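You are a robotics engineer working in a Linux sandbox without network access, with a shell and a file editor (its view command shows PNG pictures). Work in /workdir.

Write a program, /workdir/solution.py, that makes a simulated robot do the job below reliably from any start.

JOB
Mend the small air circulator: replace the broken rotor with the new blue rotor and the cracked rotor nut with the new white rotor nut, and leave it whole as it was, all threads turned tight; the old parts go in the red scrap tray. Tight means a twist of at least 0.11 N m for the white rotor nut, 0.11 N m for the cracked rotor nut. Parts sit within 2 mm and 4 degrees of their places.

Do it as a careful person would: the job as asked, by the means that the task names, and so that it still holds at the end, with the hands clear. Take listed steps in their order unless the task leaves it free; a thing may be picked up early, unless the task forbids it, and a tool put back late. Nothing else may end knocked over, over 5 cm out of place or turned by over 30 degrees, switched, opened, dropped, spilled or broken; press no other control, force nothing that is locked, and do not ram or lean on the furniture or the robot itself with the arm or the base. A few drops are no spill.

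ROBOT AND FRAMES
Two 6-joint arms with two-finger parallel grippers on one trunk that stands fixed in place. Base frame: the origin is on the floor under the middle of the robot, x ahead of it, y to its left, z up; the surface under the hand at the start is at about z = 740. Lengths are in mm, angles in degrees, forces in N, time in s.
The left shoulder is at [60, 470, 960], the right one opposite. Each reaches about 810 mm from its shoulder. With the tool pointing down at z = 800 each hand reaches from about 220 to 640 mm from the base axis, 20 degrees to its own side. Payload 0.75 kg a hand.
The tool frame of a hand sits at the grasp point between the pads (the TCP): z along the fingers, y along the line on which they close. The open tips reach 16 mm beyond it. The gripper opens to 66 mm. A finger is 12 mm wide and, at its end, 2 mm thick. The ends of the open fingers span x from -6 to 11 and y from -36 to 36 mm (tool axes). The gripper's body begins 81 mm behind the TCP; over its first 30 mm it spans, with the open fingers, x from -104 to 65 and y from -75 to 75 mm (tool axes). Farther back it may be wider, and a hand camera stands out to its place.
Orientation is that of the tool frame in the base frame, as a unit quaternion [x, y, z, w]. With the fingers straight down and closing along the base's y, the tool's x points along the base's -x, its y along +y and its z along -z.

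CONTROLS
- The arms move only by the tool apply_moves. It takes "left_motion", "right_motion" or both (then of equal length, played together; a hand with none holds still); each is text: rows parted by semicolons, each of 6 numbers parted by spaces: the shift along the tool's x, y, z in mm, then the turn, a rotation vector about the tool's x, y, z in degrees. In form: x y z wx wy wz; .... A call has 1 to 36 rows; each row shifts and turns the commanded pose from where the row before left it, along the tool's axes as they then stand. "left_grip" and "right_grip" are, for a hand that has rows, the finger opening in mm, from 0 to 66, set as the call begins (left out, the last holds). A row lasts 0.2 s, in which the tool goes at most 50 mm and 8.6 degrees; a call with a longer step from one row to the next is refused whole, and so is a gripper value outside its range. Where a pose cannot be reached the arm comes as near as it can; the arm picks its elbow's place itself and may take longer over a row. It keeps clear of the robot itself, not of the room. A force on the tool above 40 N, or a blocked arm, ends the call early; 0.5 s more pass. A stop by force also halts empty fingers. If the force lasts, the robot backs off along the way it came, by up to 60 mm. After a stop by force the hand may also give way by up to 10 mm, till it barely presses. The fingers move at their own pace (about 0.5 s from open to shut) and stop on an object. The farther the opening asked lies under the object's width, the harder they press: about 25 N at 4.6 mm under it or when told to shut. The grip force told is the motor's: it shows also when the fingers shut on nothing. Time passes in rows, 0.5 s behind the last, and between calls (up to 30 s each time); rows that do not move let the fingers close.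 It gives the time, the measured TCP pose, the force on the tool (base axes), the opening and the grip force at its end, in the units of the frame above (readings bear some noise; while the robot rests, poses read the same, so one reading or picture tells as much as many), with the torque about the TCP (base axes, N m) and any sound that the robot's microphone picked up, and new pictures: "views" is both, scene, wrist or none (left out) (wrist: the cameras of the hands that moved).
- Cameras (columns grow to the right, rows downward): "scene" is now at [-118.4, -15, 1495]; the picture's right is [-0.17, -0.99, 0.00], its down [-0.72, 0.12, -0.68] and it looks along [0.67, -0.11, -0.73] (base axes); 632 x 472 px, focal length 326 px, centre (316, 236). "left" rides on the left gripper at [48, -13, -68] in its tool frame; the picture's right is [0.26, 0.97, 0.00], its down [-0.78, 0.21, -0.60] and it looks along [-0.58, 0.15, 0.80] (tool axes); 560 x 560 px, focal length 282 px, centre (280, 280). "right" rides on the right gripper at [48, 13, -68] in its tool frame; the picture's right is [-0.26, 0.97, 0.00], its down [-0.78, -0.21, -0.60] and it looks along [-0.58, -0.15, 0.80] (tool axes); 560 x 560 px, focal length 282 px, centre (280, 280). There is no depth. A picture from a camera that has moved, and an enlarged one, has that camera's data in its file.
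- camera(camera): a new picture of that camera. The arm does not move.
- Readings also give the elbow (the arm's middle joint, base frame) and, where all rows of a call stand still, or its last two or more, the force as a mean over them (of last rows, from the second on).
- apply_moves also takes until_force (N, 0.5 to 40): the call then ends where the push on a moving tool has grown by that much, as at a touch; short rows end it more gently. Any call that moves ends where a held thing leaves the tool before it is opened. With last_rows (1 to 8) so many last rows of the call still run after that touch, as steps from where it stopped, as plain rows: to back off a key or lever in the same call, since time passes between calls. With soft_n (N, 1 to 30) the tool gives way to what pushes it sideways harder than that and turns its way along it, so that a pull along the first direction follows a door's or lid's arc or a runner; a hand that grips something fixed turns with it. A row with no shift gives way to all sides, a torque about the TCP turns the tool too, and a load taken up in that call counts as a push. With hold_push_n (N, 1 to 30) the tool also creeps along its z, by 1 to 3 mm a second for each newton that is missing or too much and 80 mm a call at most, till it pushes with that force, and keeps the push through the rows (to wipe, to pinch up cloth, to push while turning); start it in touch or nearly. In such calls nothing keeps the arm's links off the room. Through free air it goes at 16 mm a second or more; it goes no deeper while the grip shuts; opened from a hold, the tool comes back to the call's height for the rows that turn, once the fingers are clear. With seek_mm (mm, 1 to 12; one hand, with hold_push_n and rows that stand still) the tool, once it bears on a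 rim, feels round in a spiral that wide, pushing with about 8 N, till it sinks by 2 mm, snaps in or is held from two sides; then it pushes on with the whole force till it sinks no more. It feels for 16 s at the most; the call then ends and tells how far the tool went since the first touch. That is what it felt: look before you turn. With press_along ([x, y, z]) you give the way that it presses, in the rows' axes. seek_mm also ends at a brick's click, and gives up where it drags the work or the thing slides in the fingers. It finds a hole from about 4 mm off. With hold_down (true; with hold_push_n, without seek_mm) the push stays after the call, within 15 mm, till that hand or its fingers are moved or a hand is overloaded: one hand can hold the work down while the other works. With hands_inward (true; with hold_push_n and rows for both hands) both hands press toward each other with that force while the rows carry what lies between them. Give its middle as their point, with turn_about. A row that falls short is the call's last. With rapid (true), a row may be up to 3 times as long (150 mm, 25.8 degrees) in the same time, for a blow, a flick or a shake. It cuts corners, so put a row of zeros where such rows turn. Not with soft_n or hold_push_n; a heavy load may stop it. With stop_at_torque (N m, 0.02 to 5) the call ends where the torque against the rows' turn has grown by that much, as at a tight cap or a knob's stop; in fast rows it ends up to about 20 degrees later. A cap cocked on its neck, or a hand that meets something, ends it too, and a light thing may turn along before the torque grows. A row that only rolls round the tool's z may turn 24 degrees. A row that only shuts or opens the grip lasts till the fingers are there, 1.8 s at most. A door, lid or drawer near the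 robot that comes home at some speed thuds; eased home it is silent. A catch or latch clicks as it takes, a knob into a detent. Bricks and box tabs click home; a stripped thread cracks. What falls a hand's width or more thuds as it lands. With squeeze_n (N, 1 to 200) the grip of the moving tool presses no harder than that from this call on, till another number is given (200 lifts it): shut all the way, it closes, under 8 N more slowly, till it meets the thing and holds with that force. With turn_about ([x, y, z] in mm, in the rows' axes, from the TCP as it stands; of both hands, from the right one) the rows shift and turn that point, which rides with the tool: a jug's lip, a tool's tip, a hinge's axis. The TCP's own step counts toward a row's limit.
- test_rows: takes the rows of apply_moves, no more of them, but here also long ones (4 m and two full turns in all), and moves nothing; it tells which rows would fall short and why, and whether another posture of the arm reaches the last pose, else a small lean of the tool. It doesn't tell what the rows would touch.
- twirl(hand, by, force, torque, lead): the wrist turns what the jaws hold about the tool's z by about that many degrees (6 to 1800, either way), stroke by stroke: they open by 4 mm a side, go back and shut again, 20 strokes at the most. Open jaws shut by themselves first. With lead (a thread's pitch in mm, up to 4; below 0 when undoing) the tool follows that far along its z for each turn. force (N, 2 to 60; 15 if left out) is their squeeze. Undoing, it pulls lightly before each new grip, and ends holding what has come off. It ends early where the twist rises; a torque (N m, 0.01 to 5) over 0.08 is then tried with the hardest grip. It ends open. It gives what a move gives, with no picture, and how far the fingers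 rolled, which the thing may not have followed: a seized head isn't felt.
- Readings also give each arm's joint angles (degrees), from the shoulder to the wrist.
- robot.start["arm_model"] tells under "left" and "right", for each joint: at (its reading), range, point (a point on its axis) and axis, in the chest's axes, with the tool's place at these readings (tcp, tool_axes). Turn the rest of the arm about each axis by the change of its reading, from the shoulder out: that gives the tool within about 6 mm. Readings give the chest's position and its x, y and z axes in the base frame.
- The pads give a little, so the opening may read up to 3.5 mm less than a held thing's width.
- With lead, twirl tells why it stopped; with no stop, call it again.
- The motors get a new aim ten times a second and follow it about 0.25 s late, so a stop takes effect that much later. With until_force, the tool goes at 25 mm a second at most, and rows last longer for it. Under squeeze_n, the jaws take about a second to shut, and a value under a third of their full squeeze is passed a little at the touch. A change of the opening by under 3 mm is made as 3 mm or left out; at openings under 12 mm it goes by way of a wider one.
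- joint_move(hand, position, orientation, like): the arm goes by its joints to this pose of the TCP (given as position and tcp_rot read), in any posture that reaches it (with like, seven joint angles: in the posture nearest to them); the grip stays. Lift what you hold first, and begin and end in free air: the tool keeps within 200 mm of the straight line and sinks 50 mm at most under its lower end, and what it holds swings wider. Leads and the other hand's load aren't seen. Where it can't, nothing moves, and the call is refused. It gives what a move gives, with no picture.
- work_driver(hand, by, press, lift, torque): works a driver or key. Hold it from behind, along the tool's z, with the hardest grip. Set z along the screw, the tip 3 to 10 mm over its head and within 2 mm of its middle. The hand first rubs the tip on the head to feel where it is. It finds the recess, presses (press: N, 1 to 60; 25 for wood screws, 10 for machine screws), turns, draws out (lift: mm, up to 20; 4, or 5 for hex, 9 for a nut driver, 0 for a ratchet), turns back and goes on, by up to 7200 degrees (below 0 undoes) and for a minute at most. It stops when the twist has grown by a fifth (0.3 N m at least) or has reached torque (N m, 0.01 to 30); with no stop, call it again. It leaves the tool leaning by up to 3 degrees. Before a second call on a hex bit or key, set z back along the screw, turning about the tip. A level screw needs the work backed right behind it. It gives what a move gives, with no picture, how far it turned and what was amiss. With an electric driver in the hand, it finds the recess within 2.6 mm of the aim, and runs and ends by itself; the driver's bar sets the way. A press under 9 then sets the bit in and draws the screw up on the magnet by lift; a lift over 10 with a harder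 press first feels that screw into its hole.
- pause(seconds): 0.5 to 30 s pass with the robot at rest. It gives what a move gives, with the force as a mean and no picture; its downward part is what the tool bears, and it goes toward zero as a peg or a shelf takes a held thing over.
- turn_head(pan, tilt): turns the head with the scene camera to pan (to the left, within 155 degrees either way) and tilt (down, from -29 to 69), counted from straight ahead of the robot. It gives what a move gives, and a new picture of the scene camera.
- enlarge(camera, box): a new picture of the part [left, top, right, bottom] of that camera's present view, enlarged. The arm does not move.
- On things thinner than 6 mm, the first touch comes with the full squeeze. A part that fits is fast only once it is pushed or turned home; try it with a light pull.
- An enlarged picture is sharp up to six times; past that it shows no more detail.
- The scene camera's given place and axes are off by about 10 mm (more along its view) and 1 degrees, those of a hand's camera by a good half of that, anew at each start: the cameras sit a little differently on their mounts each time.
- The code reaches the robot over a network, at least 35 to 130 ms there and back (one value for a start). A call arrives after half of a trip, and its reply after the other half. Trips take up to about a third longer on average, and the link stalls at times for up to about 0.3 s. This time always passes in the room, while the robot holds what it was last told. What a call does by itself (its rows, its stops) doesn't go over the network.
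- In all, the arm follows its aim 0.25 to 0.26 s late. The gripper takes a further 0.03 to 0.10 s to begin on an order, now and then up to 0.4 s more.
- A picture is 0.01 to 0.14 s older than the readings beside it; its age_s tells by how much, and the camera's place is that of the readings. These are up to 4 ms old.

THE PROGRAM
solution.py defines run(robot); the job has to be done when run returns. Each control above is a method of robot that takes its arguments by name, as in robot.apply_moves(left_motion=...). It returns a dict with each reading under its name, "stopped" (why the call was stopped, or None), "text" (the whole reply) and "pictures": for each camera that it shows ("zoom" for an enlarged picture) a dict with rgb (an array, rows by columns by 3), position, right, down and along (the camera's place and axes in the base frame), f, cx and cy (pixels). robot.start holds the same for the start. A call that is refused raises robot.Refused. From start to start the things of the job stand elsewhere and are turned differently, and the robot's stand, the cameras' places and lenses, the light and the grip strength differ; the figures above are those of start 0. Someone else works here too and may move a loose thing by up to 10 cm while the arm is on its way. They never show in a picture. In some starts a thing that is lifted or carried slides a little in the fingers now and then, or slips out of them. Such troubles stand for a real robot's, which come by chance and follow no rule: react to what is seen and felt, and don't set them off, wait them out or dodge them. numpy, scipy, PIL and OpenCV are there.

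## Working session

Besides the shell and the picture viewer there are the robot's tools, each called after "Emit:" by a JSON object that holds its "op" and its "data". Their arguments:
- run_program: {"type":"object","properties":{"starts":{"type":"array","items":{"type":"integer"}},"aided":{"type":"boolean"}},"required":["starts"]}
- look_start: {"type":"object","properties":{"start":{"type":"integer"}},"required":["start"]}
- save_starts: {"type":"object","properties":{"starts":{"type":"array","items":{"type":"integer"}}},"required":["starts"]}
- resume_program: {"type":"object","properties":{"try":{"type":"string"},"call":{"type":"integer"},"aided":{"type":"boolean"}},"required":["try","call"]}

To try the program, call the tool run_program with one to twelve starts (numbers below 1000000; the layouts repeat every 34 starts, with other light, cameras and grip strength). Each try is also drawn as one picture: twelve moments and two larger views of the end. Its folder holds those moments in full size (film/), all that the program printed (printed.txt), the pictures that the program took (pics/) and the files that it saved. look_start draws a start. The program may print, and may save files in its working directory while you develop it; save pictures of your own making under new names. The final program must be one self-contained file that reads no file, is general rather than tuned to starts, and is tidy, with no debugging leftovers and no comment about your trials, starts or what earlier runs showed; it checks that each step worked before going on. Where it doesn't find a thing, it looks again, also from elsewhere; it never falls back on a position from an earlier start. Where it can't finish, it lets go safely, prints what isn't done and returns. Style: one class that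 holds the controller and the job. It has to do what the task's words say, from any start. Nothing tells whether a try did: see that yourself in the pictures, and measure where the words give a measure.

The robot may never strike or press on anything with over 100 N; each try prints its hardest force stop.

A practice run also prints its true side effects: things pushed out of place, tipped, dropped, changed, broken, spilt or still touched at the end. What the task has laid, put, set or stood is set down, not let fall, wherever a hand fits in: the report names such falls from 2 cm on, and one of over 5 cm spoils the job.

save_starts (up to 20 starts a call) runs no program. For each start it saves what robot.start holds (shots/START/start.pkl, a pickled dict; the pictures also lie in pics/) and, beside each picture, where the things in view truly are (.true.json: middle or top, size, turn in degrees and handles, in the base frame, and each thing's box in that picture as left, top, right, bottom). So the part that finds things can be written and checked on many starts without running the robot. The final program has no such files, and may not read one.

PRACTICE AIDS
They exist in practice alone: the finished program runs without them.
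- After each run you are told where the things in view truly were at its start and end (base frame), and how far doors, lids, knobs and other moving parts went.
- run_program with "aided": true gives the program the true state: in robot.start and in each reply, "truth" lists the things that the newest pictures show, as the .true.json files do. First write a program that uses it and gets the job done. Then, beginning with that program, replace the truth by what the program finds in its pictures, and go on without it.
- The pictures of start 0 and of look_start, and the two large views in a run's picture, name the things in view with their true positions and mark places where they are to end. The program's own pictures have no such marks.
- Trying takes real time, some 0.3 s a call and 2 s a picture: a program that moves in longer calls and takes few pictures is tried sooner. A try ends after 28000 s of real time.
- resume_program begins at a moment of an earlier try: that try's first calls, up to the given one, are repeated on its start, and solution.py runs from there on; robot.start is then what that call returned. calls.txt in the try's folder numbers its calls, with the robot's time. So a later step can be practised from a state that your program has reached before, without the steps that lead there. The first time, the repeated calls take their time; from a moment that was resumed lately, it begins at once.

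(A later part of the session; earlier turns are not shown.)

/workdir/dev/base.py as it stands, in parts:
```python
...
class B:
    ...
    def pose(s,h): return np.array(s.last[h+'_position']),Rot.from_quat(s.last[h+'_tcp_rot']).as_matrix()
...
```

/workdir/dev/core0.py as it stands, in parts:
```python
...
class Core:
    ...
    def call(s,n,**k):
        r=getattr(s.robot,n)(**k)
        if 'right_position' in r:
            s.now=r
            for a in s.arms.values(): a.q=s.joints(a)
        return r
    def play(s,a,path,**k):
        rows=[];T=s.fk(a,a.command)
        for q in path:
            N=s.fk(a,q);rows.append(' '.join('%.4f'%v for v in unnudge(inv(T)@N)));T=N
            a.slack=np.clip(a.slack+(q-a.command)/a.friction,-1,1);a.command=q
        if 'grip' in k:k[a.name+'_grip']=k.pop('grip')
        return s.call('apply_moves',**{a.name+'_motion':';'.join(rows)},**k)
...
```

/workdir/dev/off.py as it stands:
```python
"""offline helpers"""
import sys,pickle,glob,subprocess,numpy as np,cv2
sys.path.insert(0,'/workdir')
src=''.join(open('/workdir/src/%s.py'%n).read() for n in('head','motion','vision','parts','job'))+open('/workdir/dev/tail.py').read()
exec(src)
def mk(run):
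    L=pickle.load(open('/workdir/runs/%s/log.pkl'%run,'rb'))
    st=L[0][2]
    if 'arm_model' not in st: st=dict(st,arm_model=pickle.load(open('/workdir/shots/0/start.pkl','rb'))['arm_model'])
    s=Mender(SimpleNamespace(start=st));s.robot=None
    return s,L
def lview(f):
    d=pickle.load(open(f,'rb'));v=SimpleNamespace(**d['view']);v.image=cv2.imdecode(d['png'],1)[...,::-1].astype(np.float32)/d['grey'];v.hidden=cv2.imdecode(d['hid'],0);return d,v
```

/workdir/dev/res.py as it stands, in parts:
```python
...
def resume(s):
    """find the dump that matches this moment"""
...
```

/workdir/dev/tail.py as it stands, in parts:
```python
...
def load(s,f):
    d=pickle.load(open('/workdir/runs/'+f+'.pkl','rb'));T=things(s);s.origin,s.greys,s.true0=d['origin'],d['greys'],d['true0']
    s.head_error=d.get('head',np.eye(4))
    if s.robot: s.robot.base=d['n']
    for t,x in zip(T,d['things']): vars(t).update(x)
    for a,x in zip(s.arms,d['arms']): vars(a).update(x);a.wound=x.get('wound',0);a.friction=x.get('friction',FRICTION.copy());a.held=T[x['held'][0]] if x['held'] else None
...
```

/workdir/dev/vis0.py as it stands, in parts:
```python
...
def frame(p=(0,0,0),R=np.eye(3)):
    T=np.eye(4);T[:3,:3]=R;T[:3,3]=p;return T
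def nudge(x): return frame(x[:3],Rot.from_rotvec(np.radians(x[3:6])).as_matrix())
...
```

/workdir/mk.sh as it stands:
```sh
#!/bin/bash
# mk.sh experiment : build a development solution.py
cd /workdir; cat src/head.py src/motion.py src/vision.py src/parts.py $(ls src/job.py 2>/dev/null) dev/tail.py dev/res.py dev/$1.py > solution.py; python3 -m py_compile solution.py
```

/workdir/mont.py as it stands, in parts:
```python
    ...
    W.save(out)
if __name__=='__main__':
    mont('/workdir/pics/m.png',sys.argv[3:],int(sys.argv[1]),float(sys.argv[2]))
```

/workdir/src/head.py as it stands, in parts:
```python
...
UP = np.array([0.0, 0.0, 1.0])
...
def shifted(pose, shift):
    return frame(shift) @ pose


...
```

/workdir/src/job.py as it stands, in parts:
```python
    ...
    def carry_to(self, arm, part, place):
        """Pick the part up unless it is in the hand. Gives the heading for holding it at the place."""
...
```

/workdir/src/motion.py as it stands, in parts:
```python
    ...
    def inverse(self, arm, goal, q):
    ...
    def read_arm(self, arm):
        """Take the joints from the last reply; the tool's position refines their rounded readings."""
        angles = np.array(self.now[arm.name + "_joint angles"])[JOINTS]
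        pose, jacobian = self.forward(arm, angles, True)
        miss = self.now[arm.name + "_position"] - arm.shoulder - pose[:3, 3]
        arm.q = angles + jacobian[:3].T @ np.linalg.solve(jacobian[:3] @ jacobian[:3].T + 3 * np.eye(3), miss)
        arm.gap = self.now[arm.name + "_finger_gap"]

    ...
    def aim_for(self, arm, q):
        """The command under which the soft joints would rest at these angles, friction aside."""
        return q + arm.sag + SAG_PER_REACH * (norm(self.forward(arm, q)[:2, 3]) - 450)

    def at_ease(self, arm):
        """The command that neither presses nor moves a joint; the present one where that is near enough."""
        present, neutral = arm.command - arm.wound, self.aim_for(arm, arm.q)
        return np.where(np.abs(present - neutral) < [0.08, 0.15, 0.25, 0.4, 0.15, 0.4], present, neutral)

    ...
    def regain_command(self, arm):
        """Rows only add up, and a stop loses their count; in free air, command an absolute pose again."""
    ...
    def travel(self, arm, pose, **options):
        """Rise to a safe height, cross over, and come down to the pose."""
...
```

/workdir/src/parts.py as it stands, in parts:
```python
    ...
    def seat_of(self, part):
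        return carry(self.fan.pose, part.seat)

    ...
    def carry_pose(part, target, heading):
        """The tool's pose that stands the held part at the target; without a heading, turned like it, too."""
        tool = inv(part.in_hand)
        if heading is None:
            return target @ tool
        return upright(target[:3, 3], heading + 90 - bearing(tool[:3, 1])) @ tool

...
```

```bash
cd /workdir && cat > dev/t_lag.py <<'E'
exec(open('/workdir/dev/off.py').read())
np.set_printoptions(precision=2,suppress=True,linewidth=200)
run,a,b=sys.argv[1],int(sys.argv[2]),int(sys.argv[3])
s,L=mk(run);arm=s.right;cmd=None
for k in range(1,b):
    n,kw,r,_=L[k]
    if 'right_position' not in r: continue
    q0=arm.q;s.now=r;s.read_arm(arm)
    if n=='joint_move' and kw['hand']=='right':
        P=frame(np.array(kw['position'])-arm.shoulder,Rotation.from_quat(kw['orientation']).as_matrix());cmd=s.inverse(arm,P,arm.q)
    elif n=='apply_moves' and 'right_motion' in kw and cmd is not None:
        rows=kw['right_motion'].split(';')
        for row in rows: P=P@nudge(np.array(row.split(),float))
        c0=cmd;cmd=s.inverse(arm,P,cmd)
        if k>=a: print(k,len(rows),'dc',cmd-c0,'dq',arm.q-q0,'lag',cmd-arm.q,'z%.1f'%(r['right_position'][2]-749))
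E
grep -n -E "settle|lower|hold" runs/065_start17/out.txt | sed -n 8,16p | cut -c1-150; python3 dev/t_lag.py 065_start17 526 570
```

```text
37:   133 lower [  1.8   0.5 103.4] to 99.7/3: 102.9/-2.1 102.9/-2.1 103.1/-0.5 100.7/-0.1 97.5/-2.0 [-0.3 -0. ]
38:   133 lower [-0.3 -0.  97.5] to 98.2/1: [-0.3 -0. ]
39:   141 lower [  2.6   2.6 101.9] to 92.2/3: 104.0/-2.2 101.4/-2.3 100.3/0.4 100.5/1.4 [1.3 3. ]
41:   settle [2.7 5.  3. ] 8 [ 0.6 -1.5 -0.2] [-2.   0.1  0.3] fr [29 55 55 10 12 25]
42:   155 lower [ -0.9  -0.2 105.1] to 99.7/3: 102.7/-0.6 102.7/0.1 101.9/1.6 100.7/2.1 99.1/0.2 [-1.5 -1.4]
43:   158 lower [-1.5 -1.4 99.1] to 98.2/1: 99.1/-1.5 99.1/-0.1 97.9/0.0 [-1.6 -1. ]
45:   settle [-2.2 -1.1 -4.3] 6 [-1.  -0.4  0.2] [-0.1 -0.2  1.4] fr [32 55 55 10 11 25]
46:   170 lower [  1.   -0.5 106. ] to 99.7/3: 106.0/-0.4 105.7/-0.5 101.8/-1.4 101.7/-1.2 99.8/-1.0 [-1.1 -1.7]
47:   173 lower [-1.1 -1.7 99.8] to 98.2/1: 100.3/-2.2 100.3/-0.6 98.3/-0.9 [-1.9 -1.3]
526 3 dc [-0.28 -0.23 -0.   -0.   -0.35  0.  ] dq [-0.01  0.   -0.    0.1  -0.1   0.  ] lag [ 0.06 -1.24 -0.87 -0.07  0.13  0.35] z143.4
528 6 dc [-0.15 -1.42 -3.56 -0.03  4.07 -0.09] dq [-0.04 -0.77 -2.56  0.02  3.52 -0.  ] lag [-0.05 -1.89 -1.87 -0.12  0.67  0.25] z164.0
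529 4 dc [ 0.5  -1.04  3.48 -0.17 -2.22 -1.33] dq [-0.   -0.7   1.82 -0.   -1.38 -1.  ] lag [ 0.46 -2.23 -0.21 -0.29 -0.17 -0.07] z161.1
531 4 dc [-0.55  1.8  -1.17  0.55 -0.34 -0.02] dq [ 0.06  0.11  0.06 -0.01 -0.74 -0.1 ] lag [-0.15 -0.53 -1.44  0.28  0.24  0.01] z159.8
532 3 dc [-0.14  0.41  0.72  0.   -0.43 -0.  ] dq [-0.02  0.19  0.31  0.39 -0.53  0.  ] lag [-0.27 -0.3  -1.03 -0.11  0.33  0.01] z156.5
533 3 dc [-0.18 -0.03 -0.   -0.   -0.01  0.  ] dq [-0.1   0.16 -0.03 -0.    0.14  0.  ] lag [-0.35 -0.5  -1.01 -0.11  0.18  0.01] z155.1
534 3 dc [-0.05 -0.59  0.   -0.   -0.   -0.  ] dq [-0.07 -0.03  0.01 -0.09  0.13 -0.  ] lag [-0.33 -1.06 -1.02 -0.02  0.05  0.01] z155.3
535 3 dc [ 0.73 -0.    0.   -0.   -0.16 -0.  ] dq [-0.   -0.   -0.01  0.1  -0.01  0.  ] lag [ 0.41 -1.06 -1.01 -0.12 -0.1   0.01] z155.4
536 3 dc [-0.35 -0.    0.    0.   -0.11  0.  ] dq [ 0.    0.02  0.01 -0.1  -0.5  -0.  ] lag [ 0.05 -1.08 -1.02 -0.02  0.3   0.01] z155.1
537 3 dc [ 0.42 -0.    0.   -0.    0.32 -0.  ] dq [ 0.27 -0.   -0.09  0.03  0.71 -0.  ] lag [ 0.21 -1.08 -0.93 -0.05 -0.09  0.01] z155.6
538 3 dc [-0.78  0.   -0.    0.   -0.19 -0.  ] dq [-0.21  0.01 -0.   -0.   -0.61  0.  ] lag [-0.36 -1.09 -0.92 -0.04  0.32  0.01] z155.5
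539 3 dc [-0.02  0.   -0.    0.    0.27 -0.  ] dq [-0.08  0.01 -0.18  0.01  0.71 -0.  ] lag [-0.3  -1.1  -0.74 -0.05 -0.12  0.01] z156.4
540 3 dc [ 0.28  0.77 -0.    0.    0.17 -0.  ] dq [-0.05  0.27 -0.01 -0.12 -0.09  0.  ] lag [ 0.03 -0.59 -0.73  0.07  0.14  0.01] z153.9
541 3 dc [ 0.35  0.23 -0.03  0.    0.07  0.  ] dq [ 0.08  0.44  0.02 -0.01  0.4   0.  ] lag [ 0.3  -0.8  -0.78  0.08 -0.18  0.01] z149.7
542 3 dc [-0.32  0.47  0.03 -0.    0.23 -0.  ] dq [-0.05  0.09 -0.01  0.22 -0.1  -0.  ] lag [ 0.03 -0.42 -0.75 -0.14  0.15  0.01] z148.9
543 3 dc [-0.39  0.09  0.05 -0.01 -0.    0.  ] dq [-0.04  0.12 -0.2   0.09  0.19  0.  ] lag [-0.33 -0.45 -0.49 -0.24 -0.04  0.01] z148.8
544 3 dc [-0.04  0.19  0.05 -0.01 -0.01 -0.  ] dq [-0.06  0.02 -0.    0.12 -0.11 -0.  ] lag [-0.31 -0.29 -0.44 -0.36  0.07  0.01] z148.6
545 3 dc [-0.05  0.06  0.04 -0.01  0.21  0.  ] dq [-0.01  0.01  0.01 -0.   -0.1   0.  ] lag [-0.35 -0.23 -0.41 -0.37  0.38  0.01] z148.5
546 3 dc [ 0.    0.05  0.03 -0.01 -0.01 -0.  ] dq [-0.02 -0.02  0.12 -0.01 -0.17  0.  ] lag [-0.33 -0.16 -0.49 -0.37  0.55  0.01] z148.1
548 3 dc [ 0.31 -0.92 -0.18  0.04 -0.49 -0.  ] dq [-0.01  0.02 -0.05 -0.1   0.04  0.  ] lag [-0.01 -1.1  -0.61 -0.23  0.01  0.01] z148.2
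549 36 dc [ 0.29  0.   -0.    0.14 -0.03  0.24] dq [ 0.02 -0.07  0.13 -0.09 -0.04 -0.  ] lag [ 0.25 -1.03 -0.75 -0.    0.02  0.25] z148.2
551 3 dc [-0.27  0.71 -0.   -0.    0.    0.  ] dq [-0.02 -0.05  0.2   0.19 -0.43  0.  ] lag [-0.   -0.26 -0.94 -0.2   0.45  0.25] z147.7
552 3 dc [-0.38  0.07  0.42 -0.02 -0.09  0.  ] dq [ 0.    0.01  0.   -0.   -0.    0.  ] lag [-0.38 -0.2  -0.52 -0.21  0.36  0.25] z147.6
553 3 dc [ 0.36 -2.15 -0.08  0.02 -0.3  -0.  ] dq [-0.02 -0.21  0.04 -0.    0.05  0.  ] lag [-0.01 -2.14 -0.64 -0.19  0.01  0.25] z149.4
554 3 dc [ 0.36 -0.03  0.    0.   -0.19  0.  ] dq [ 0.18 -0.18  0.03 -0.31  0.02  0.2 ] lag [ 0.18 -1.98 -0.68  0.12 -0.21  0.05] z150.9
555 3 dc [ 0.07 -0.14 -0.    0.   -0.17 -0.  ] dq [ 0.01 -0.12  0.03  0.01 -0.27  0.1 ] lag [ 0.23 -2.   -0.7   0.11 -0.12 -0.05] z151.9
556 3 dc [-0.28 -0.1  -0.   -0.    0.    0.  ] dq [0. 0. 0. 0. 0. 0.] lag [-0.05 -2.1  -0.7   0.11 -0.12 -0.05] z151.9
557 3 dc [ 0.   -0.09  0.   -0.   -0.    0.  ] dq [0. 0. 0. 0. 0. 0.] lag [-0.05 -2.19 -0.7   0.11 -0.12 -0.05] z151.9
558 3 dc [ 0.   -0.09  0.   -0.   -0.    0.  ] dq [-0.  -0.   0.  -0.   0.1  0. ] lag [-0.04 -2.28 -0.7   0.11 -0.22 -0.05] z151.9
559 3 dc [ 0.3  -0.09 -0.    0.   -0.    0.  ] dq [ 0.   -0.03  0.01  0.    0.02 -0.  ] lag [ 0.25 -2.34 -0.71  0.11 -0.25 -0.05] z152.2
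560 3 dc [-0.26 -0.08  0.    0.   -0.09  0.  ] dq [0. 0. 0. 0. 0. 0.] lag [-0.01 -2.42 -0.71  0.11 -0.34 -0.05] z152.2
561 3 dc [ 0.   -0.08  0.   -0.   -0.09 -0.  ] dq [-0.02 -0.21 -0.02  0.29 -0.21  0.  ] lag [ 0.01 -2.29 -0.69 -0.18 -0.21 -0.05] z154.3
562 3 dc [ 0.    1.32 -0.    0.    0.16 -0.  ] dq [ 0.01 -0.01  0.12 -0.1  -0.48 -0.  ] lag [-0.   -0.96 -0.81 -0.09  0.43 -0.05] z153.8
563 3 dc [ 0.33  0.11  0.08 -0.02  0.08 -0.  ] dq [ 0.17 -0.03  0.08 -0.17  0.29 -0.  ] lag [ 0.16 -0.82 -0.81  0.07  0.21 -0.05] z153.6
564 3 dc [-0.53  0.13  0.39 -0.01 -0.26 -0.  ] dq [-0.02  0.03  0.22  0.09 -0.29  0.  ] lag [-0.34 -0.72 -0.65 -0.03  0.25 -0.05] z152.2
565 3 dc [-0.04  0.08  0.03 -0.01 -0.29 -0.  ] dq [-0.01  0.01  0.01 -0.   -0.19 -0.1 ] lag [-0.37 -0.65 -0.62 -0.03  0.15  0.05] z152.1
566 3 dc [ 0.01  0.16  0.1  -0.02  0.26 -0.  ] dq [-0.05  0.02  0.22 -0.02  0.11  0.  ] lag [-0.31 -0.5  -0.74 -0.03  0.3   0.05] z150.8
567 3 dc [ 0.32  0.02  0.49 -0.   -0.34  0.  ] dq [ 0.02 -0.02  0.26  0.   -0.03 -0.  ] lag [-0.01 -0.47 -0.52 -0.04 -0.01  0.05] z149.6
568 3 dc [-0.02 -0.52 -0.08  0.05 -0.01  0.  ] dq [ 0.03  0.02  0.19 -0.09 -0.32 -0.  ] lag [-0.05 -1.01 -0.79  0.1   0.3   0.05] z148.4
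```

```bash
cd /workdir && cat > dev/t_lag2.py <<'E'
exec(open('/workdir/dev/off.py').read())
np.set_printoptions(precision=2,suppress=True,linewidth=200)
def table(run):
  s,L=mk(run);arm=s.right;cmd=None;R=[];C=[]
  for k in range(1,len(L)):
    n,kw,r,_=L[k]
    if 'right_position' not in r: continue
    q0=arm.q;s.now=r;s.read_arm(arm)
    if r.get('stopped'): cmd=None
    if n=='joint_move' and kw['hand']=='right':
        P=frame(np.array(kw['position'])-arm.shoulder,Rotation.from_quat(kw['orientation']).as_matrix());cmd=s.inverse(arm,P,arm.q)
    elif n=='apply_moves' and 'right_motion' in kw and cmd is not None:
        rows=kw['right_motion'].split(';')
        for row in rows: P=P@nudge(np.array(row.split(),float))
        c0=cmd;cmd=s.inverse(arm,P,cmd)
        if cmd is not None: R.append(np.r_[k,len(rows),r['right_position'][2]-749,arm.gap,cmd-c0,arm.q-q0,cmd-arm.q])
    elif n in('camera','enlarge'): C.append(arm.q-q0)
  return np.array(R),np.array(C)
if __name__=='__main__':
 for run in sys.argv[1:]:
  R,C=table(run);print(run,'camera dq',np.abs(C).max(0),(np.abs(C)>.05).mean(0))
  R=R[(R[:,1]==3)&(R[:,2]>153)&(abs(R[:,3]-40.7)<1)];print(len(R))
  im=np.full((400,400*5,3),255,np.uint8)
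  for j in range(5):
    pre=R[:,16+j]+R[:,10+j];post=R[:,16+j];c=np.median(post)
    cv2.line(im,(400*j,400),(400*j+400,0),(200,200,200))
    for g in np.arange(-1,1.01,.25): cv2.line(im,(400*j,int(200-g*180)),(400*j+400,int(200-g*180)),(230,230,230))
    cv2.line(im,(400*j,0),(400*j,400),(0,0,0));cv2.putText(im,'j%d c=%.2f'%(j,c),(400*j+5,15),0,.5,(0,0,0))
    for a,b in zip(pre-c,post-c): cv2.circle(im,(int(400*j+200+np.clip(a,-1.1,1.1)*180),int(200-b*180)),2,(200,0,0),-1)
  cv2.imwrite('/workdir/pics/lag_%s.png'%run,im)
E
mkdir -p pics; python3 dev/t_lag2.py 065_start9 065_start17; python3 -c "
import cv2,numpy as np
cv2.imwrite('pics/m.png',np.vstack([cv2.imread('pics/lag_065_start%d.png'%k) for k in (9,17)]))"
```

```text
Traceback (most recent call last):
  File "/workdir/dev/t_lag2.py", line 21, in <module>
    R,C=table(run);print(run,'camera dq',np.abs(C).max(0),(np.abs(C)>.05).mean(0))
                                         ~~~~~~~~~~~~~^^^
ValueError: zero-size array to reduction operation maximum which has no identity
[ WARN:0@0.008] global loadsave.cpp:275 findDecoder imread_('pics/lag_065_start9.png'): can't open/read file: check file path/integrity
[ WARN:0@0.008] global loadsave.cpp:275 findDecoder imread_('pics/lag_065_start17.png'): can't open/read file: check file path/integrity
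Traceback (most recent call last):
  File "<string>", line 3, in <module>
    cv2.imwrite('pics/m.png',np.vstack([cv2.imread('pics/lag_065_start%d.png'%k) for k in (9,17)]))
    ~~~~~~~~~~~^^^^^^^^^^^^^^^^^^^^^^^^^^^^^^^^^^^^^^^^^^^^^^^^^^^^^^^^^^^^^^^^^^^^^^^^^^^^^^^^^^^^
cv2.error: OpenCV(4.12.0) :-1: error: (-5:Bad argument) in function 'imwrite'
> Overload resolution failed:
>  - img data type = object is not supported
>  - Expected Ptr<cv::UMat> for argument 'img'
```

View /workdir/pics/m.png

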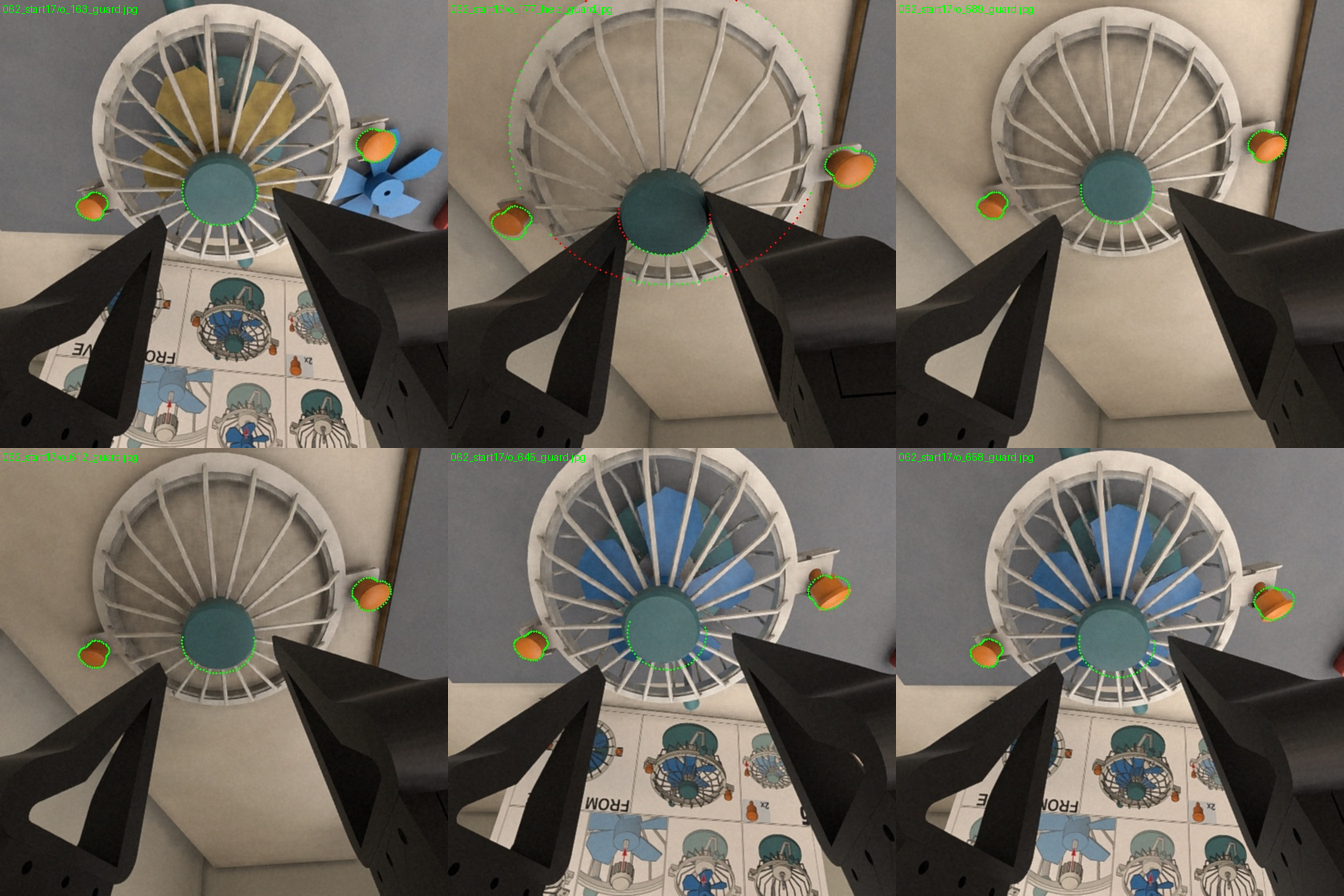

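```bash
cd /workdir && sed -i "s/;print(run,'camera dq'.*$//" dev/t_lag2.py && python3 dev/t_lag2.py 065_start9 065_start17; python3 -c "
import cv2,numpy as np
cv2.imwrite('pics/m.png',np.vstack([cv2.imread('pics/lag_065_start%d.png'%k) for k in (9,17)]))"; python3 -c "
import pickle
L=pickle.load(open('runs/065_start17/log.pkl','rb'))
for k in (536,537,538): print(L[k][1],L[k][2]['text'][:900])"
```

```text
42
142
{'right_motion': '-1.957 -2.774 -0.147 -0.045 -0.114 0.353;0.000 0.000 0.000 0.000 -0.000 -0.000;0.000 0.000 0.000 0.000 -0.000 -0.000'} t: 786.5
left_position: [318.7, 471.7, 990.3]
left_tcp_rot: [-0.001, 1.0, 0.001, -0.002]
left_wrist_force: [1.8, -0.8, -0.1]
left_mean force: [2.0, -0.54, -0.2]
left_ft_torque: [-0.04, -0.04, 0.02]
left_finger_gap: 66.1
left_finger_force: 0.2
left_joint angles: [-0.3, -17.1, 0.0, 121.5, -0.1, 75.9, -0.2]
left_elbow: [28.1, 470.1, 1264.1]
right_position: [521.5, -184.9, 904.1]
right_tcp_rot: [-0.023, 0.999, 0.022, -0.007]
right_wrist_force: [-2.9, -2.0, -1.0]
right_mean force: [-0.04, 0.02, -0.83]
right_ft_torque: [0.05, -0.03, 0.01]
right_finger_gap: 40.6
right_finger_force: 29.8
right_joint angles: [30.8, 41.6, 0.0, 56.3, 2.6, 81.7, 27.8]
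right_elbow: [269.0, -345.2, 1145.0]
right joints allow a turn about the tool's z of: [140.0, -200.0]
chest position: [0.0, 0.1, 960.0]
chest axes: [[1.0, 0.0, 0.0], [0.0, 1.0, 0.0], [0.0, 0.0, 1.0]]
head pan, tilt: [-8.0, 49.9]
{'right_motion': '2.954 2.988 0.170 0.144 0.305 -0.423;0.000 0.000 0.000 -0.000 -0.000 0.000;0.000 0.000 0.000 -0.000 -0.000 0.000'} t: 787.7
left_position: [318.7, 471.7, 990.3]
left_tcp_rot: [-0.001, 1.0, 0.001, -0.002]
left_wrist_force: [1.6, -0.2, 0.6]
left_mean force: [1.86, -0.4, -0.32]
left_ft_torque: [0.0, -0.04, 0.01]
left_finger_gap: 66.1
left_finger_force: 0.0
left_joint angles: [-0.3, -17.1, 0.0, 121.5, -0.1, 75.9, -0.2]
left_elbow: [28.1, 470.1, 1264.1]
right_position: [518.3, -183.7, 904.6]
right_tcp_rot: [-0.025, 0.999, 0.019, -0.012]
right_wrist_force: [-6.8, -4.5, -2.0]
right_mean force: [-4.41, -3.0, -1.83]
right_ft_torque: [0.01, -0.05, -0.01]
right_finger_gap: 40.6
right_finger_force: 29.9
right_joint angles: [31.0, 41.6, 0.0, 56.2, 2.6, 82.4, 27.8]
right_elbow: [268.9, -343.9, 1144.8]
right joints allow a turn about the tool's z of: [140.0, -200.0]
chest position: [0.0, 0.1, 960.0]
chest axes: [[1.0, 0.0, 0.0], [0.0, 1.0, 0.0], [0.0, 0.0, 1.0]]
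head pan, tilt: [-8.0, 49.9]
{'right_motion': '-4.145 -6.160 -0.323 -0.082 -0.213 0.774;0.000 0.000 0.000 0.000 0.000 -0.000;0.000 0.000 0.000 0.000 0.000 -0.000'} t: 789.0
left_position: [318.7, 471.7, 990.3]
left_tcp_rot: [-0.001, 1.0, 0.001, -0.002]
left_wrist_force: [1.4, -0.2, 0.0]
left_mean force: [1.74, -0.57, -0.14]
left_ft_torque: [0.0, -0.04, 0.02]
left_finger_gap: 66.1
left_finger_force: 0.1
left_joint angles: [-0.3, -17.1, 0.0, 121.5, -0.1, 75.9, -0.2]
left_elbow: [28.1, 470.1, 1264.1]
right_position: [521.2, -184.3, 904.5]
right_tcp_rot: [-0.023, 0.999, 0.022, -0.008]
right_wrist_force: [1.3, 1.7, -1.5]
right_mean force: [0.71, 1.08, -0.16]
right_ft_torque: [-0.03, 0.05, -0.04]
right_finger_gap: 40.6
right_finger_force: 30.3
right_joint angles: [30.8, 41.6, 0.0, 56.2, 2.6, 81.8, 27.8]
right_elbow: [269.3, -345.0, 1145.0]
right joints allow a turn about the tool's z of: [140.0, -200.0]
chest position: [0.0, 0.1, 960.0]
chest axes: [[1.0, 0.0, 0.0], [0.0, 1.0, 0.0], [0.0, 0.0, 1.0]]
head pan, tilt: [-8.0, 49.9]
```

View /workdir/pics/m.png

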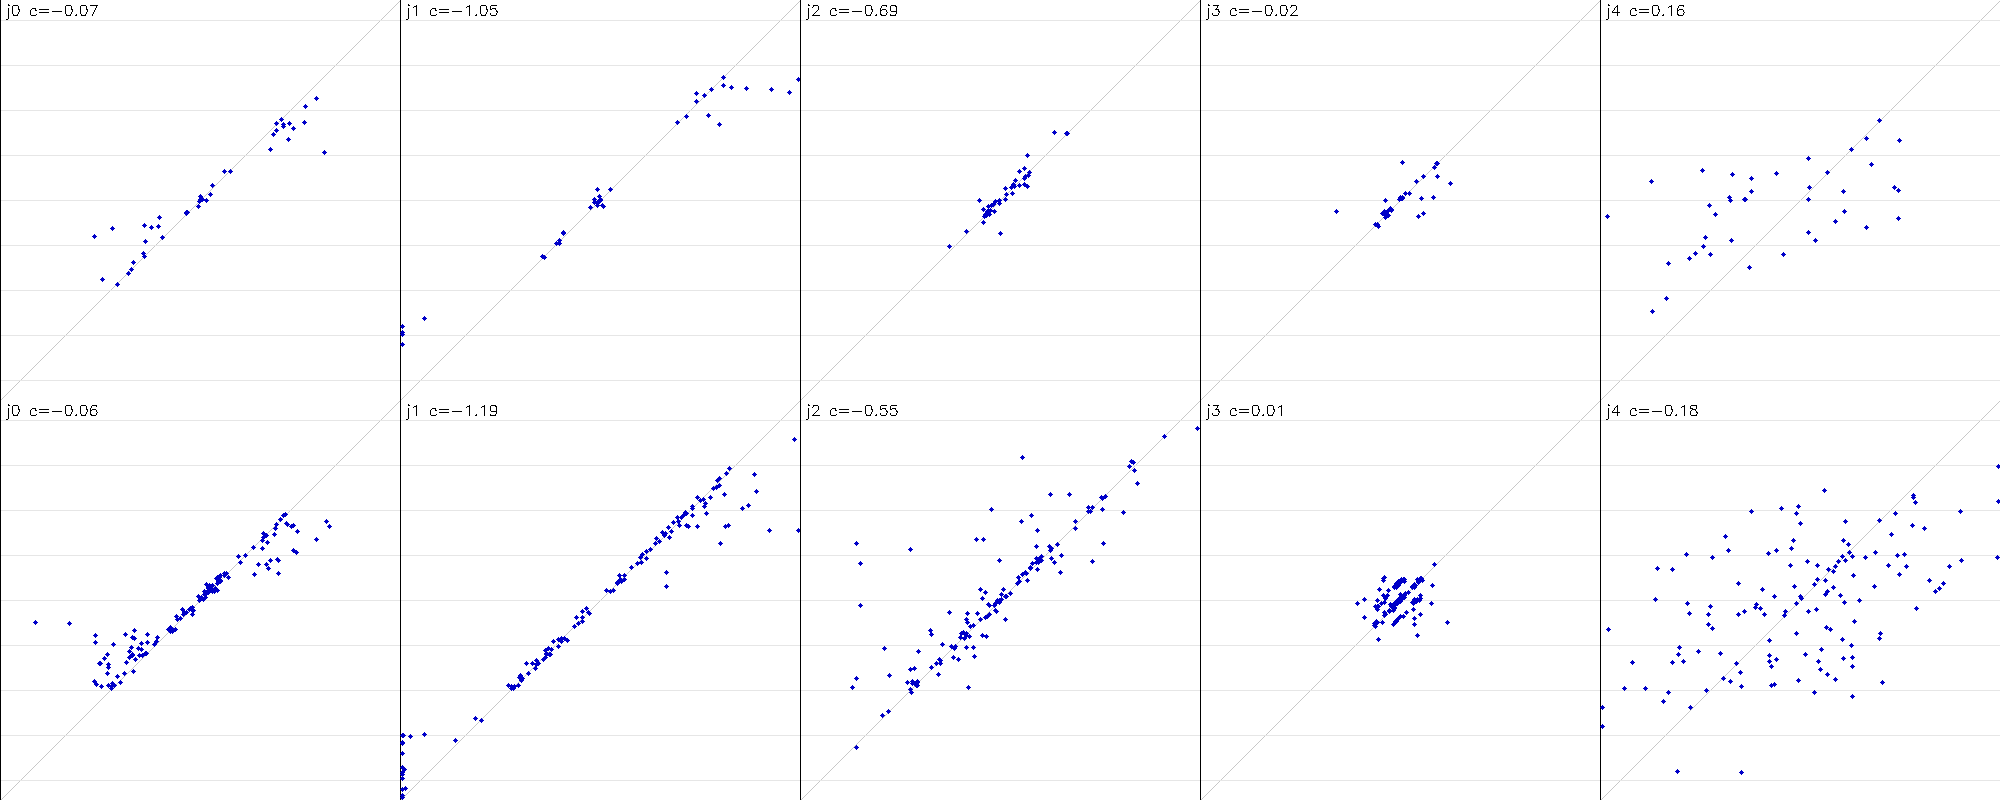

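```bash
cd /workdir && ls dev | tr '\n' ' '; grep -h "== dump s02" runs/065_start*/out.txt; cat > dev/p4.py <<'E'
def main(s):
    arm,guard=s.right,s.guard;resume(s);np.set_printoptions(precision=2)
    s.carry_to(arm,guard,s.seat_of(guard))
    s.travel(arm,shifted(s.carry_pose(guard,s.fan.pose@frame(guard.seat),None),25*UP))
    rng=np.random.default_rng(1);foot=guard.in_hand[:3,3]
    for rows in (1,8,1,8):
      for k in range(4):
        ch=np.array([(-1)**k*.4,0,0,0,(-1)**(k//2)*.35,0]);q0=arm.q
        c=s.at_ease(arm)+ch
        s.play(arm,list(np.linspace(arm.command,c,rows+1)[1:])+[c,c]);Q=[arm.q-q0]
        for j in range(3): s.call('pause',seconds=.5+.13*j);Q.append(arm.q-q0)
        Q=np.array(Q);print('EXP',rows,ch[[0,4]],'j0',Q[:,0],'j3',Q[:,3],'j4',Q[:,4],'lag',(arm.command-arm.q)[[0,3,4]])
E
./mk.sh p4
```

```text
a1.py a2.py a3.py a4.py a5.py a6.py a7.py ba.pkl ba.py ba2.pkl ba2.py base.py core0.py drift.py e1.py e2.py e3.py e4.py e5.py e6.py fan0.pkl fan0.py fing.pkl fing.py g1.py geo.py he.pkl jl.py kin.py lag.py lags.npy lagstat.py lay.py logger.py off.py p1.py p2.py p3.py pinrel.py rep.py res.py s1.py s1A.py s1B.py stops.py sub.py t.py t_head.py t_lag.py t_lag2.py t_land.py t_land2.py t_p4.py t_plan.py t_search.py t_survey.py t_tint.py tail.py tau.py tl.py vis0.py w1.py w2.py w3.py w4.py w5.py wr.npy wr.py x1.py x2.py x3.py x4.py x5.py x6.py x7.py x8.py y1.py y2.py y3.py z1.py == dump s02 call 106 t 181.0
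== dump s02 call 107 t 182.2
== dump s02 call 103 t 176.5
== dump s02 call 102 t 171.1
```

Emit:
{"op": "resume_program", "data": {"try": "065_start17", "call": 106, "aided": true}}

```text
start 17: the program ran to its end; ended at 293 s after 76 calls; force stops 0; side effects: sf guard is still touched; picture: runs/066_start17/film.png
truly, at the start (base frame, mm): blue rotor middle [570.0, -11.0, 763.0], turned -90.0 degrees; front guard middle [520.0, -185.0, 864.0], turned -90.0 degrees; white rotor nut middle [387.0, -115.0, 758.0], turned 53.0 degrees; guard pin middle [520.0, -93.0, 854.0], turned -90.0 degrees; guard pin middle [520.0, -277.0, 854.0], turned -90.0 degrees; broken rotor middle [513.0, -188.0, 835.0], turned -90.0 degrees; cracked rotor nut middle [520.0, -185.0, 858.0], turned -90.0 degrees; red scrap tray top [500.0, 169.0, 753.0], turned -90.0 degrees; small fan body middle [520.0, -185.0, 804.0], turned -90.0 degrees; red scrap tray middle [500.0, 169.0, 760.0], turned -90.0 degrees; fan parts board middle [500.0, -120.0, 750.0], turned -90.0 degrees; small air circulator leaflet middle [823.0, -193.0, 873.0], turned -98.0 degrees
truly, at the end (base frame, mm): blue rotor middle [570.0, -11.0, 763.0], turned -90.0 degrees; front guard middle [529.0, -172.0, 894.0], turned -92.0 degrees; white rotor nut middle [387.0, -115.0, 758.0], turned 53.0 degrees; guard pin middle [533.0, -81.0, 886.0], turned -83.0 degrees; guard pin middle [526.0, -264.0, 881.0], turned -103.0 degrees; broken rotor middle [513.0, -188.0, 835.0], turned -90.0 degrees; cracked rotor nut middle [520.0, -185.0, 858.0], turned -90.0 degrees; red scrap tray top [500.0, 169.0, 753.0], turned -90.0 degrees; small fan body middle [520.0, -185.0, 804.0],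 turned -90.0 degrees; fan parts board middle [500.0, -120.0, 750.0], turned -90.0 degrees; small air circulator leaflet middle [823.0, -193.0, 873.0], turned -98.0 degrees; red scrap tray middle [500.0, 169.0, 760.0], turned -90.0 degrees
```

```bash
cd /workdir && ls -d runs/066*; grep -E "EXP|Error|resum" runs/066*/out.txt; cat dev/wr.py | head -40
```

```text
runs/066_start17
resumed 065_start17/s02.pkl 0.05725281323284648
EXP 1 [0.4  0.35] j0 [0.13 0.13 0.13 0.13] j3 [-0.09 -0.09 -0.09 -0.09] j4 [0.21 0.21 0.21 0.21] lag [ 0.24  0.04 -0.05]
EXP 1 [-0.4   0.35] j0 [-0.01 -0.01 -0.01 -0.01] j3 [-0. -0. -0. -0.] j4 [0.19 0.19 0.19 0.19] lag [-0.42  0.04  0.1 ]
EXP 1 [ 0.4  -0.35] j0 [0.08 0.08 0.08 0.08] j3 [0.09 0.09 0.09 0.09] j4 [-0.58 -0.58 -0.58 -0.58] lag [ 0.3  -0.05  0.04]
EXP 1 [-0.4  -0.35] j0 [-0.03 -0.03 -0.03 -0.03] j3 [-0.01 -0.01 -0.01 -0.01] j4 [-0.15 -0.15 -0.15 -0.15] lag [-0.4  -0.04 -0.4 ]
EXP 8 [0.4  0.35] j0 [0.14 0.14 0.14 0.14] j3 [0.01 0.01 0.01 0.01] j4 [0.38 0.38 0.38 0.38] lag [ 0.23 -0.05 -0.23]
EXP 8 [-0.4   0.35] j0 [-0.09 -0.09 -0.09 -0.09] j3 [0.11 0.11 0.11 0.11] j4 [-0. -0. -0. -0.] lag [-0.34 -0.16  0.12]
EXP 8 [ 0.4  -0.35] j0 [0.15 0.15 0.15 0.15] j3 [-0.12 -0.12 -0.12 -0.12] j4 [-0.6  -0.58 -0.58 -0.58] lag [ 0.22 -0.04  0.04]
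EXP 8 [-0.4  -0.35] j0 [-0.02 -0.02 -0.02 -0.02] j3 [-0. -0. -0. -0.] j4 [0.1 0.1 0.1 0.1] lag [-0.41 -0.03 -0.65]
EXP 1 [0.4  0.35] j0 [-0. -0. -0. -0.] j3 [0.1 0.1 0.1 0.1] j4 [0.28 0.28 0.28 0.28] lag [ 0.38 -0.13 -0.12]
EXP 1 [-0.4   0.35] j0 [0.02 0.02 0.02 0.02] j3 [-0.09 -0.09 -0.09 -0.09] j4 [0.41 0.41 0.41 0.41] lag [-0.44 -0.04 -0.18]
EXP 1 [ 0.4  -0.35] j0 [0.26 0.26 0.26 0.26] j3 [0.02 0.02 0.02 0.02] j4 [-0.15 -0.15 -0.15 -0.15] lag [ 0.11 -0.06 -0.39]
EXP 1 [-0.4  -0.35] j0 [-0. -0. -0. -0.] j3 [-0. -0.  0.  0.] j4 [-0.03 -0.03 -0.01 -0.01] lag [-0.42 -0.06 -0.54]
EXP 8 [0.4  0.35] j0 [0.19 0.19 0.19 0.19] j3 [-0.01 -0.01 -0.01 -0.01] j4 [-0.21 -0.21 -0.21 -0.21] lag [ 0.19 -0.05  0.36]
EXP 8 [-0.4   0.35] j0 [-0.06 -0.06 -0.06 -0.06] j3 [0.08 0.08 0.08 0.08] j4 [-0.14 -0.14 -0.14 -0.14] lag [-0.36 -0.13  0.29]
EXP 8 [ 0.4  -0.35] j0 [0.02 0.01 0.01 0.01] j3 [0.01 0.   0.   0.  ] j4 [-0.61 -0.62 -0.62 -0.62] lag [ 0.36 -0.14  0.07]
EXP 8 [-0.4  -0.35] j0 [-0.02 -0.03 -0.03 -0.03] j3 [-0.07 -0.08 -0.08 -0.08] j4 [-0.48 -0.48 -0.48 -0.48] lag [-0.39 -0.06 -0.06]
exec(open('/workdir/dev/off.py').read())
np.set_printoptions(precision=2,suppress=True,linewidth=200)
R=[]
for ri,d in enumerate(sorted(glob.glob('/workdir/runs/%s_*'%sys.argv[1]))):
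    run=d.split('/')[-1];s,L=mk(run);arm=s.right;cmd=None;c=None
    for i,(n,k,r,_) in enumerate(L):
        if 'right_position' not in r: continue
        q0=arm.q;s.now=r;s.read_arm(arm);c0=c
        if n=='joint_move' and k['hand']=='right': cmd=frame(np.array(k['position'])-arm.shoulder,Rotation.from_quat(k['orientation']).as_matrix());c=s.inverse(arm,cmd,arm.q)
        if 'right_motion' in k and cmd is not None:
            rows=k['right_motion'].split(';')
            for row in rows: cmd=cmd@nudge(np.array(row.split(),float))
            if r['stopped']: cmd=None;c=None;continue
            c=s.inverse(arm,cmd,arm.q)
            if c is not None and c0 is not None: R.append(np.r_[int(run.split('start')[1]),i,len(rows),arm.gap,r['right_wrist_force'][2],'right_grip' in k,q0,arm.q,c0,c,arm.q[1]+0])
np.save('/workdir/dev/wr.npy',np.array(R))
```

```bash
cd /workdir && grep -l joint_move dev/*.py; for f in e3 e4 e5 e6; do echo "--- $f"; cut -c1-170 dev/$f.py | head -24; done; echo; cut -c1-200 dev/drift.py | head -20
```

```text
dev/a7.py
dev/base.py
dev/e4.py
dev/jl.py
dev/lag.py
dev/lagstat.py
dev/t_lag.py
dev/t_lag2.py
dev/tau.py
dev/wr.py
--- e3
def main(r):
    s=Core(r);a=s.right;rng=np.random.default_rng(0)
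    s.step(s.left,s.seed(s.left,aim([330,330,1000],-25)))
    s.step(a,s.seed(a,aim([450,-235,980],30)))
    for k in range(3):
        s.sweep(a,a.command+3,n=6);l1=a.command-a.q
        s.sweep(a,a.command-3,n=6);l2=a.command-a.q
        print('fr',(l1-l2)/2,(l1+l2)/2)
        s.sweep(a,a.command+3*np.array([1,1,-1,-1,1,-1]),n=6);l1=a.command-a.q
        s.sweep(a,a.command-3*np.array([1,1,-1,-1,1,-1]),n=6);l2=a.command-a.q
        print('fr',np.abs(l1-l2)/2,(l1+l2)/2)
    for j in range(6):
        for sg in (1,-1):
            o=[];q0=a.q.copy()
            for i in range(16):
                s.sweep(a,a.command+np.eye(6)[j]*sg*[.06,.1,.1,.06,.06,.1][j],n=1);o.append((a.q-q0)[j])
            print(j,np.array(o))
    for i in range(8):
        T=aim(np.array([450,-235,960])+rng.uniform(-20,20,3),30,rng.uniform(0,20),rng.uniform(-20,20));q=s.seed(a,T)
        for k in range(5):
            s.step(a,q,dead=np.array([.02,.02,.03,.05,.05,.15]));print(i,k,unnudge(inv(T)@s.fk(a,a.q)),a.q-q)
    for a,p,az in ((s.right,[330,-330,800],0),(s.left,[400,100,830],-30)):
        f=np.array(r.start['truth'][0]['centre'])
        fan=[t['centre'] for t in r.start['truth'] if t['name']=='small fan body'][0]
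--- e4
def main(r):
    s=Core(r);a=s.right;rng=np.random.default_rng(0)
    s.step(s.left,s.seed(s.left,aim([330,330,1000],-25)))
    s.step(a,s.seed(a,aim([450,-235,980],30)))
    def jm(q):
        T=s.fk(a,q);a.slack=np.clip(a.slack+(q-a.command)/a.friction,-1,1);a.command=q
        return s.call('joint_move',hand='right',position=T[:3,3].tolist(),orientation=Rot.from_matrix(T[:3,:3]).as_quat().tolist())
    for mode in ('kick2','kick6','jm','plain'):
      for j in (4,3,2,1):
        for sg in (1,-1):
            s.sweep(a,a.command+np.eye(6)[j]*sg*2,n=3)
            o=[];q0=a.q.copy();t0=s.now['t'];P=[]
            for i in range(12):
                q=a.command+np.eye(6)[j]*sg*.08
                if mode=='jm': jm(q)
                elif mode=='plain': s.play(a,[q]*4)
                else: s.play(a,[q+np.eye(6)[5]*(-1)**i*int(mode[4])])
                o.append(a.q-q0)
            o=np.array(o);print(mode,j,o[:,j],'others',np.abs(np.delete(o,[j,5],1)).max(0),round((s.now['t']-t0)/12,2))
--- e5
def main(r):
    s=Core(r);a=s.right;rng=np.random.default_rng(0)
    s.step(s.left,s.seed(s.left,aim([330,330,1000],-25)))
    s.step(a,s.seed(a,aim([450,-235,980],30)))
    def shift(ds):
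        R=s.fk(a,a.command)[:3,:3]
        rows=';'.join('%.4f %.4f %.4f 0 0 0'%tuple(R.T@d) for d in ds)
        T=s.fk(a,a.command);T[:3,3]+=np.sum(ds,0);a.command=s.ik(a,T,a.command)
        s.call('apply_moves',right_motion=rows)
    P=lambda: np.array(s.now['right_position'])
    for i in range(9):
        T=aim(np.array([450,-235,940])+rng.uniform(-1,1,3)*[70,70,10],30,rng.uniform(0,20),rng.uniform(-20,20));p=T[:3,3].copy()
        T[2,3]+=25;s.step(a,s.seed(a,T));T[2,3]-=25;s.step(a,s.seed(a,T))
        az=np.arctan2(p[1]+470,p[0]-60);B=spin([0,0,np.degrees(az)])
        o=[]
        for k in range(10):
            e=p-P();o.append(B.T@-e)
            if i%3==0: shift([e*.8])
            elif i%3==1: shift([e*.5,e*0,e*0])
            else:
                b=B@[-7,7,12.]
                shift([b/2,b/2,e*.8,-b/2,-b/3,-b/6])
        for k in range(5):
            o.append(B.T@(P()-p));shift([np.array([0,0,-1.5])])
--- e6
def main(r):
    s=Core(r);a=s.right;rng=np.random.default_rng(0)
    s.step(s.left,s.seed(s.left,aim([330,330,1000],-25)))
    s.step(a,s.seed(a,aim([450,-235,980],30)))
    E=np.eye(6)
    for name,prof in (('fast',[1,0]),('ease',[1,.4,.1,0]),('osc',[1,-.7,.45,-.3,.2,-.1,0])):
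      for j,amp in ((0,1.),(4,1.5),(2,2.)):
        c0=a.command.copy();o=[];q0=None;Q=[]
        for i in range(8):
            c=c0+E[j]*rng.uniform(-.3,.3)
            s.play(a,[c-E[j]*amp*u for u in prof])
            jr=np.array(s.now['right_joint angles'])[JOINTS]
            # refine joint j from the position reading
            T,J=s.fk(a,jr,True)
            if q0 is None:q0=jr.copy();p0=np.array(s.now['right_position'])
            d=(np.array(s.now['right_position'])-p0);v=np.radians(J[:3,j])
            o.append(((d@v)/(v@v)+q0[j]-c[j])*norm(v));Q.append(jr-q0)
        o=np.array(o);print(name,j,'mm',(o-o.mean()).round(1),'sd %.2f'%o.std(),'others',np.ptp(np.array(Q),axis=0))
    for j,st in ((1,.2),(1,-.2),(1,.4),(1,-.4)):
        for i in range(10):
            s.play(a,[a.command+E[j]*st]);print(s.now['right_joint angles'],s.now['right_position'])

exec(open('/workdir/dev/off.py').read())
np.set_printoptions(precision=1,suppress=True,linewidth=220)
R=np.load('/workdir/dev/lags.npy')
s,L=mk('049_start9');arm=s.right
for st in map(int,sys.argv[1:]):
    A=R[(R[:,1]==st)&(R[:,0]==-1)];out=[]
    for r in A:
        q=r[4:10];P,J=s.forward(arm,q,True);d=r[16:22]-(SAG+SAG_PER_REACH*(norm(P[:2,3])-450))
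        out.append(np.r_[r[2],q[2],J[:3]@d,J[3:]@d,d])
    out=np.array(out);print(st)
    for k in range(0,len(out),25):
        b=out[k:k+25];print('%3d minq %3d'%(b[0,0],b[:,1].min()),'xyz',np.median(b[:,2:5],0),'rot',np.median(b[:,5:8],0),'j',np.median(b[:,8:],0))
```

```bash
cd /workdir && cat > dev/p4.py <<'E'
def main(s):
    arm,guard=s.right,s.guard;resume(s);np.set_printoptions(precision=2)
    s.carry_to(arm,guard,s.seat_of(guard))
    s.travel(arm,shifted(s.carry_pose(guard,s.fan.pose@frame(guard.seat),None),35*UP))
    E=np.eye(6)
    def jm(q):
        arm.command=q;arm.in_step=False;s.regain_command(arm)
    def pl(q): s.play(arm,[q,q,q])
    for f in (pl,jm):
      for name,steps in (('zero',[0*E[0]]*4),('j6',[E[5]*.2*(-1)**k for k in range(8)]),('j1',[E[0]*.15*[1,-1,-1,1][k%4] for k in range(12)]),('j2',[E[1]*.1]*14),('j2-',[E[1]*-.2]*8),('j5+',[E[4]*.06]*16),('j5-',[E[4]*-.06]*16)):
        f(s.aim_for(arm,arm.q));q0=arm.q;Q=[];t=s.now['t']
        for d in steps: f(arm.command+d);Q.append(arm.q-q0)
        Q=(np.array(Q)*100).round().astype(int);print('EXP',f.__name__,name,'dt %.2f'%((s.now['t']-t)/len(steps)),*['\nEXP    j%d %s'%(j+1,Q[:,j]) for j in range(5) if abs(Q[:,j]).max()>3])
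E
./mk.sh p4
```

```text
(no output)
```

Emit:
{"op": "resume_program", "data": {"try": "065_start17", "call": 106, "aided": true}}

```text
start 17: the program ran to its end; ended at 193 s after 9 calls; force stops 0; side effects: none; picture: runs/067_start17/film.png
truly, at the start (base frame, mm): blue rotor middle [570.0, -11.0, 763.0], turned -90.0 degrees; front guard middle [520.0, -185.0, 864.0], turned -90.0 degrees; white rotor nut middle [387.0, -115.0, 758.0], turned 53.0 degrees; guard pin middle [520.0, -93.0, 854.0], turned -90.0 degrees; guard pin middle [520.0, -277.0, 854.0], turned -90.0 degrees; broken rotor middle [513.0, -188.0, 835.0], turned -90.0 degrees; cracked rotor nut middle [520.0, -185.0, 858.0], turned -90.0 degrees; red scrap tray top [500.0, 169.0, 753.0], turned -90.0 degrees; small fan body middle [520.0, -185.0, 804.0], turned -90.0 degrees; red scrap tray middle [500.0, 169.0, 760.0], turned -90.0 degrees; fan parts board middle [500.0, -120.0, 750.0], turned -90.0 degrees; small air circulator leaflet middle [823.0, -193.0, 873.0], turned -98.0 degrees
truly, at the end (base frame, mm): blue rotor middle [570.0, -11.0, 763.0], turned -90.0 degrees; front guard middle [500.0, -612.0, 761.0], turned -90.0 degrees; white rotor nut middle [387.0, -115.0, 758.0], turned 53.0 degrees; guard pin middle [503.0, -506.0, 755.0], turned -37.0 degrees; guard pin middle [501.0, -705.0, 752.0], turned -103.0 degrees; broken rotor middle [513.0, -188.0, 835.0], turned -90.0 degrees; cracked rotor nut middle [520.0, -185.0, 858.0], turned -90.0 degrees; red scrap tray top [500.0, 169.0, 753.0], turned -90.0 degrees; small fan body middle [520.0, -185.0, 804.0], turned -90.0 degrees; red scrap tray middle [500.0, 169.0, 760.0], turned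 -90.0 degrees
```

```bash
cd /workdir && grep -E "EXP|Error|resum" runs/067*/out.txt
```

```text
resumed 065_start17/s02.pkl 0.05725281323284648
```

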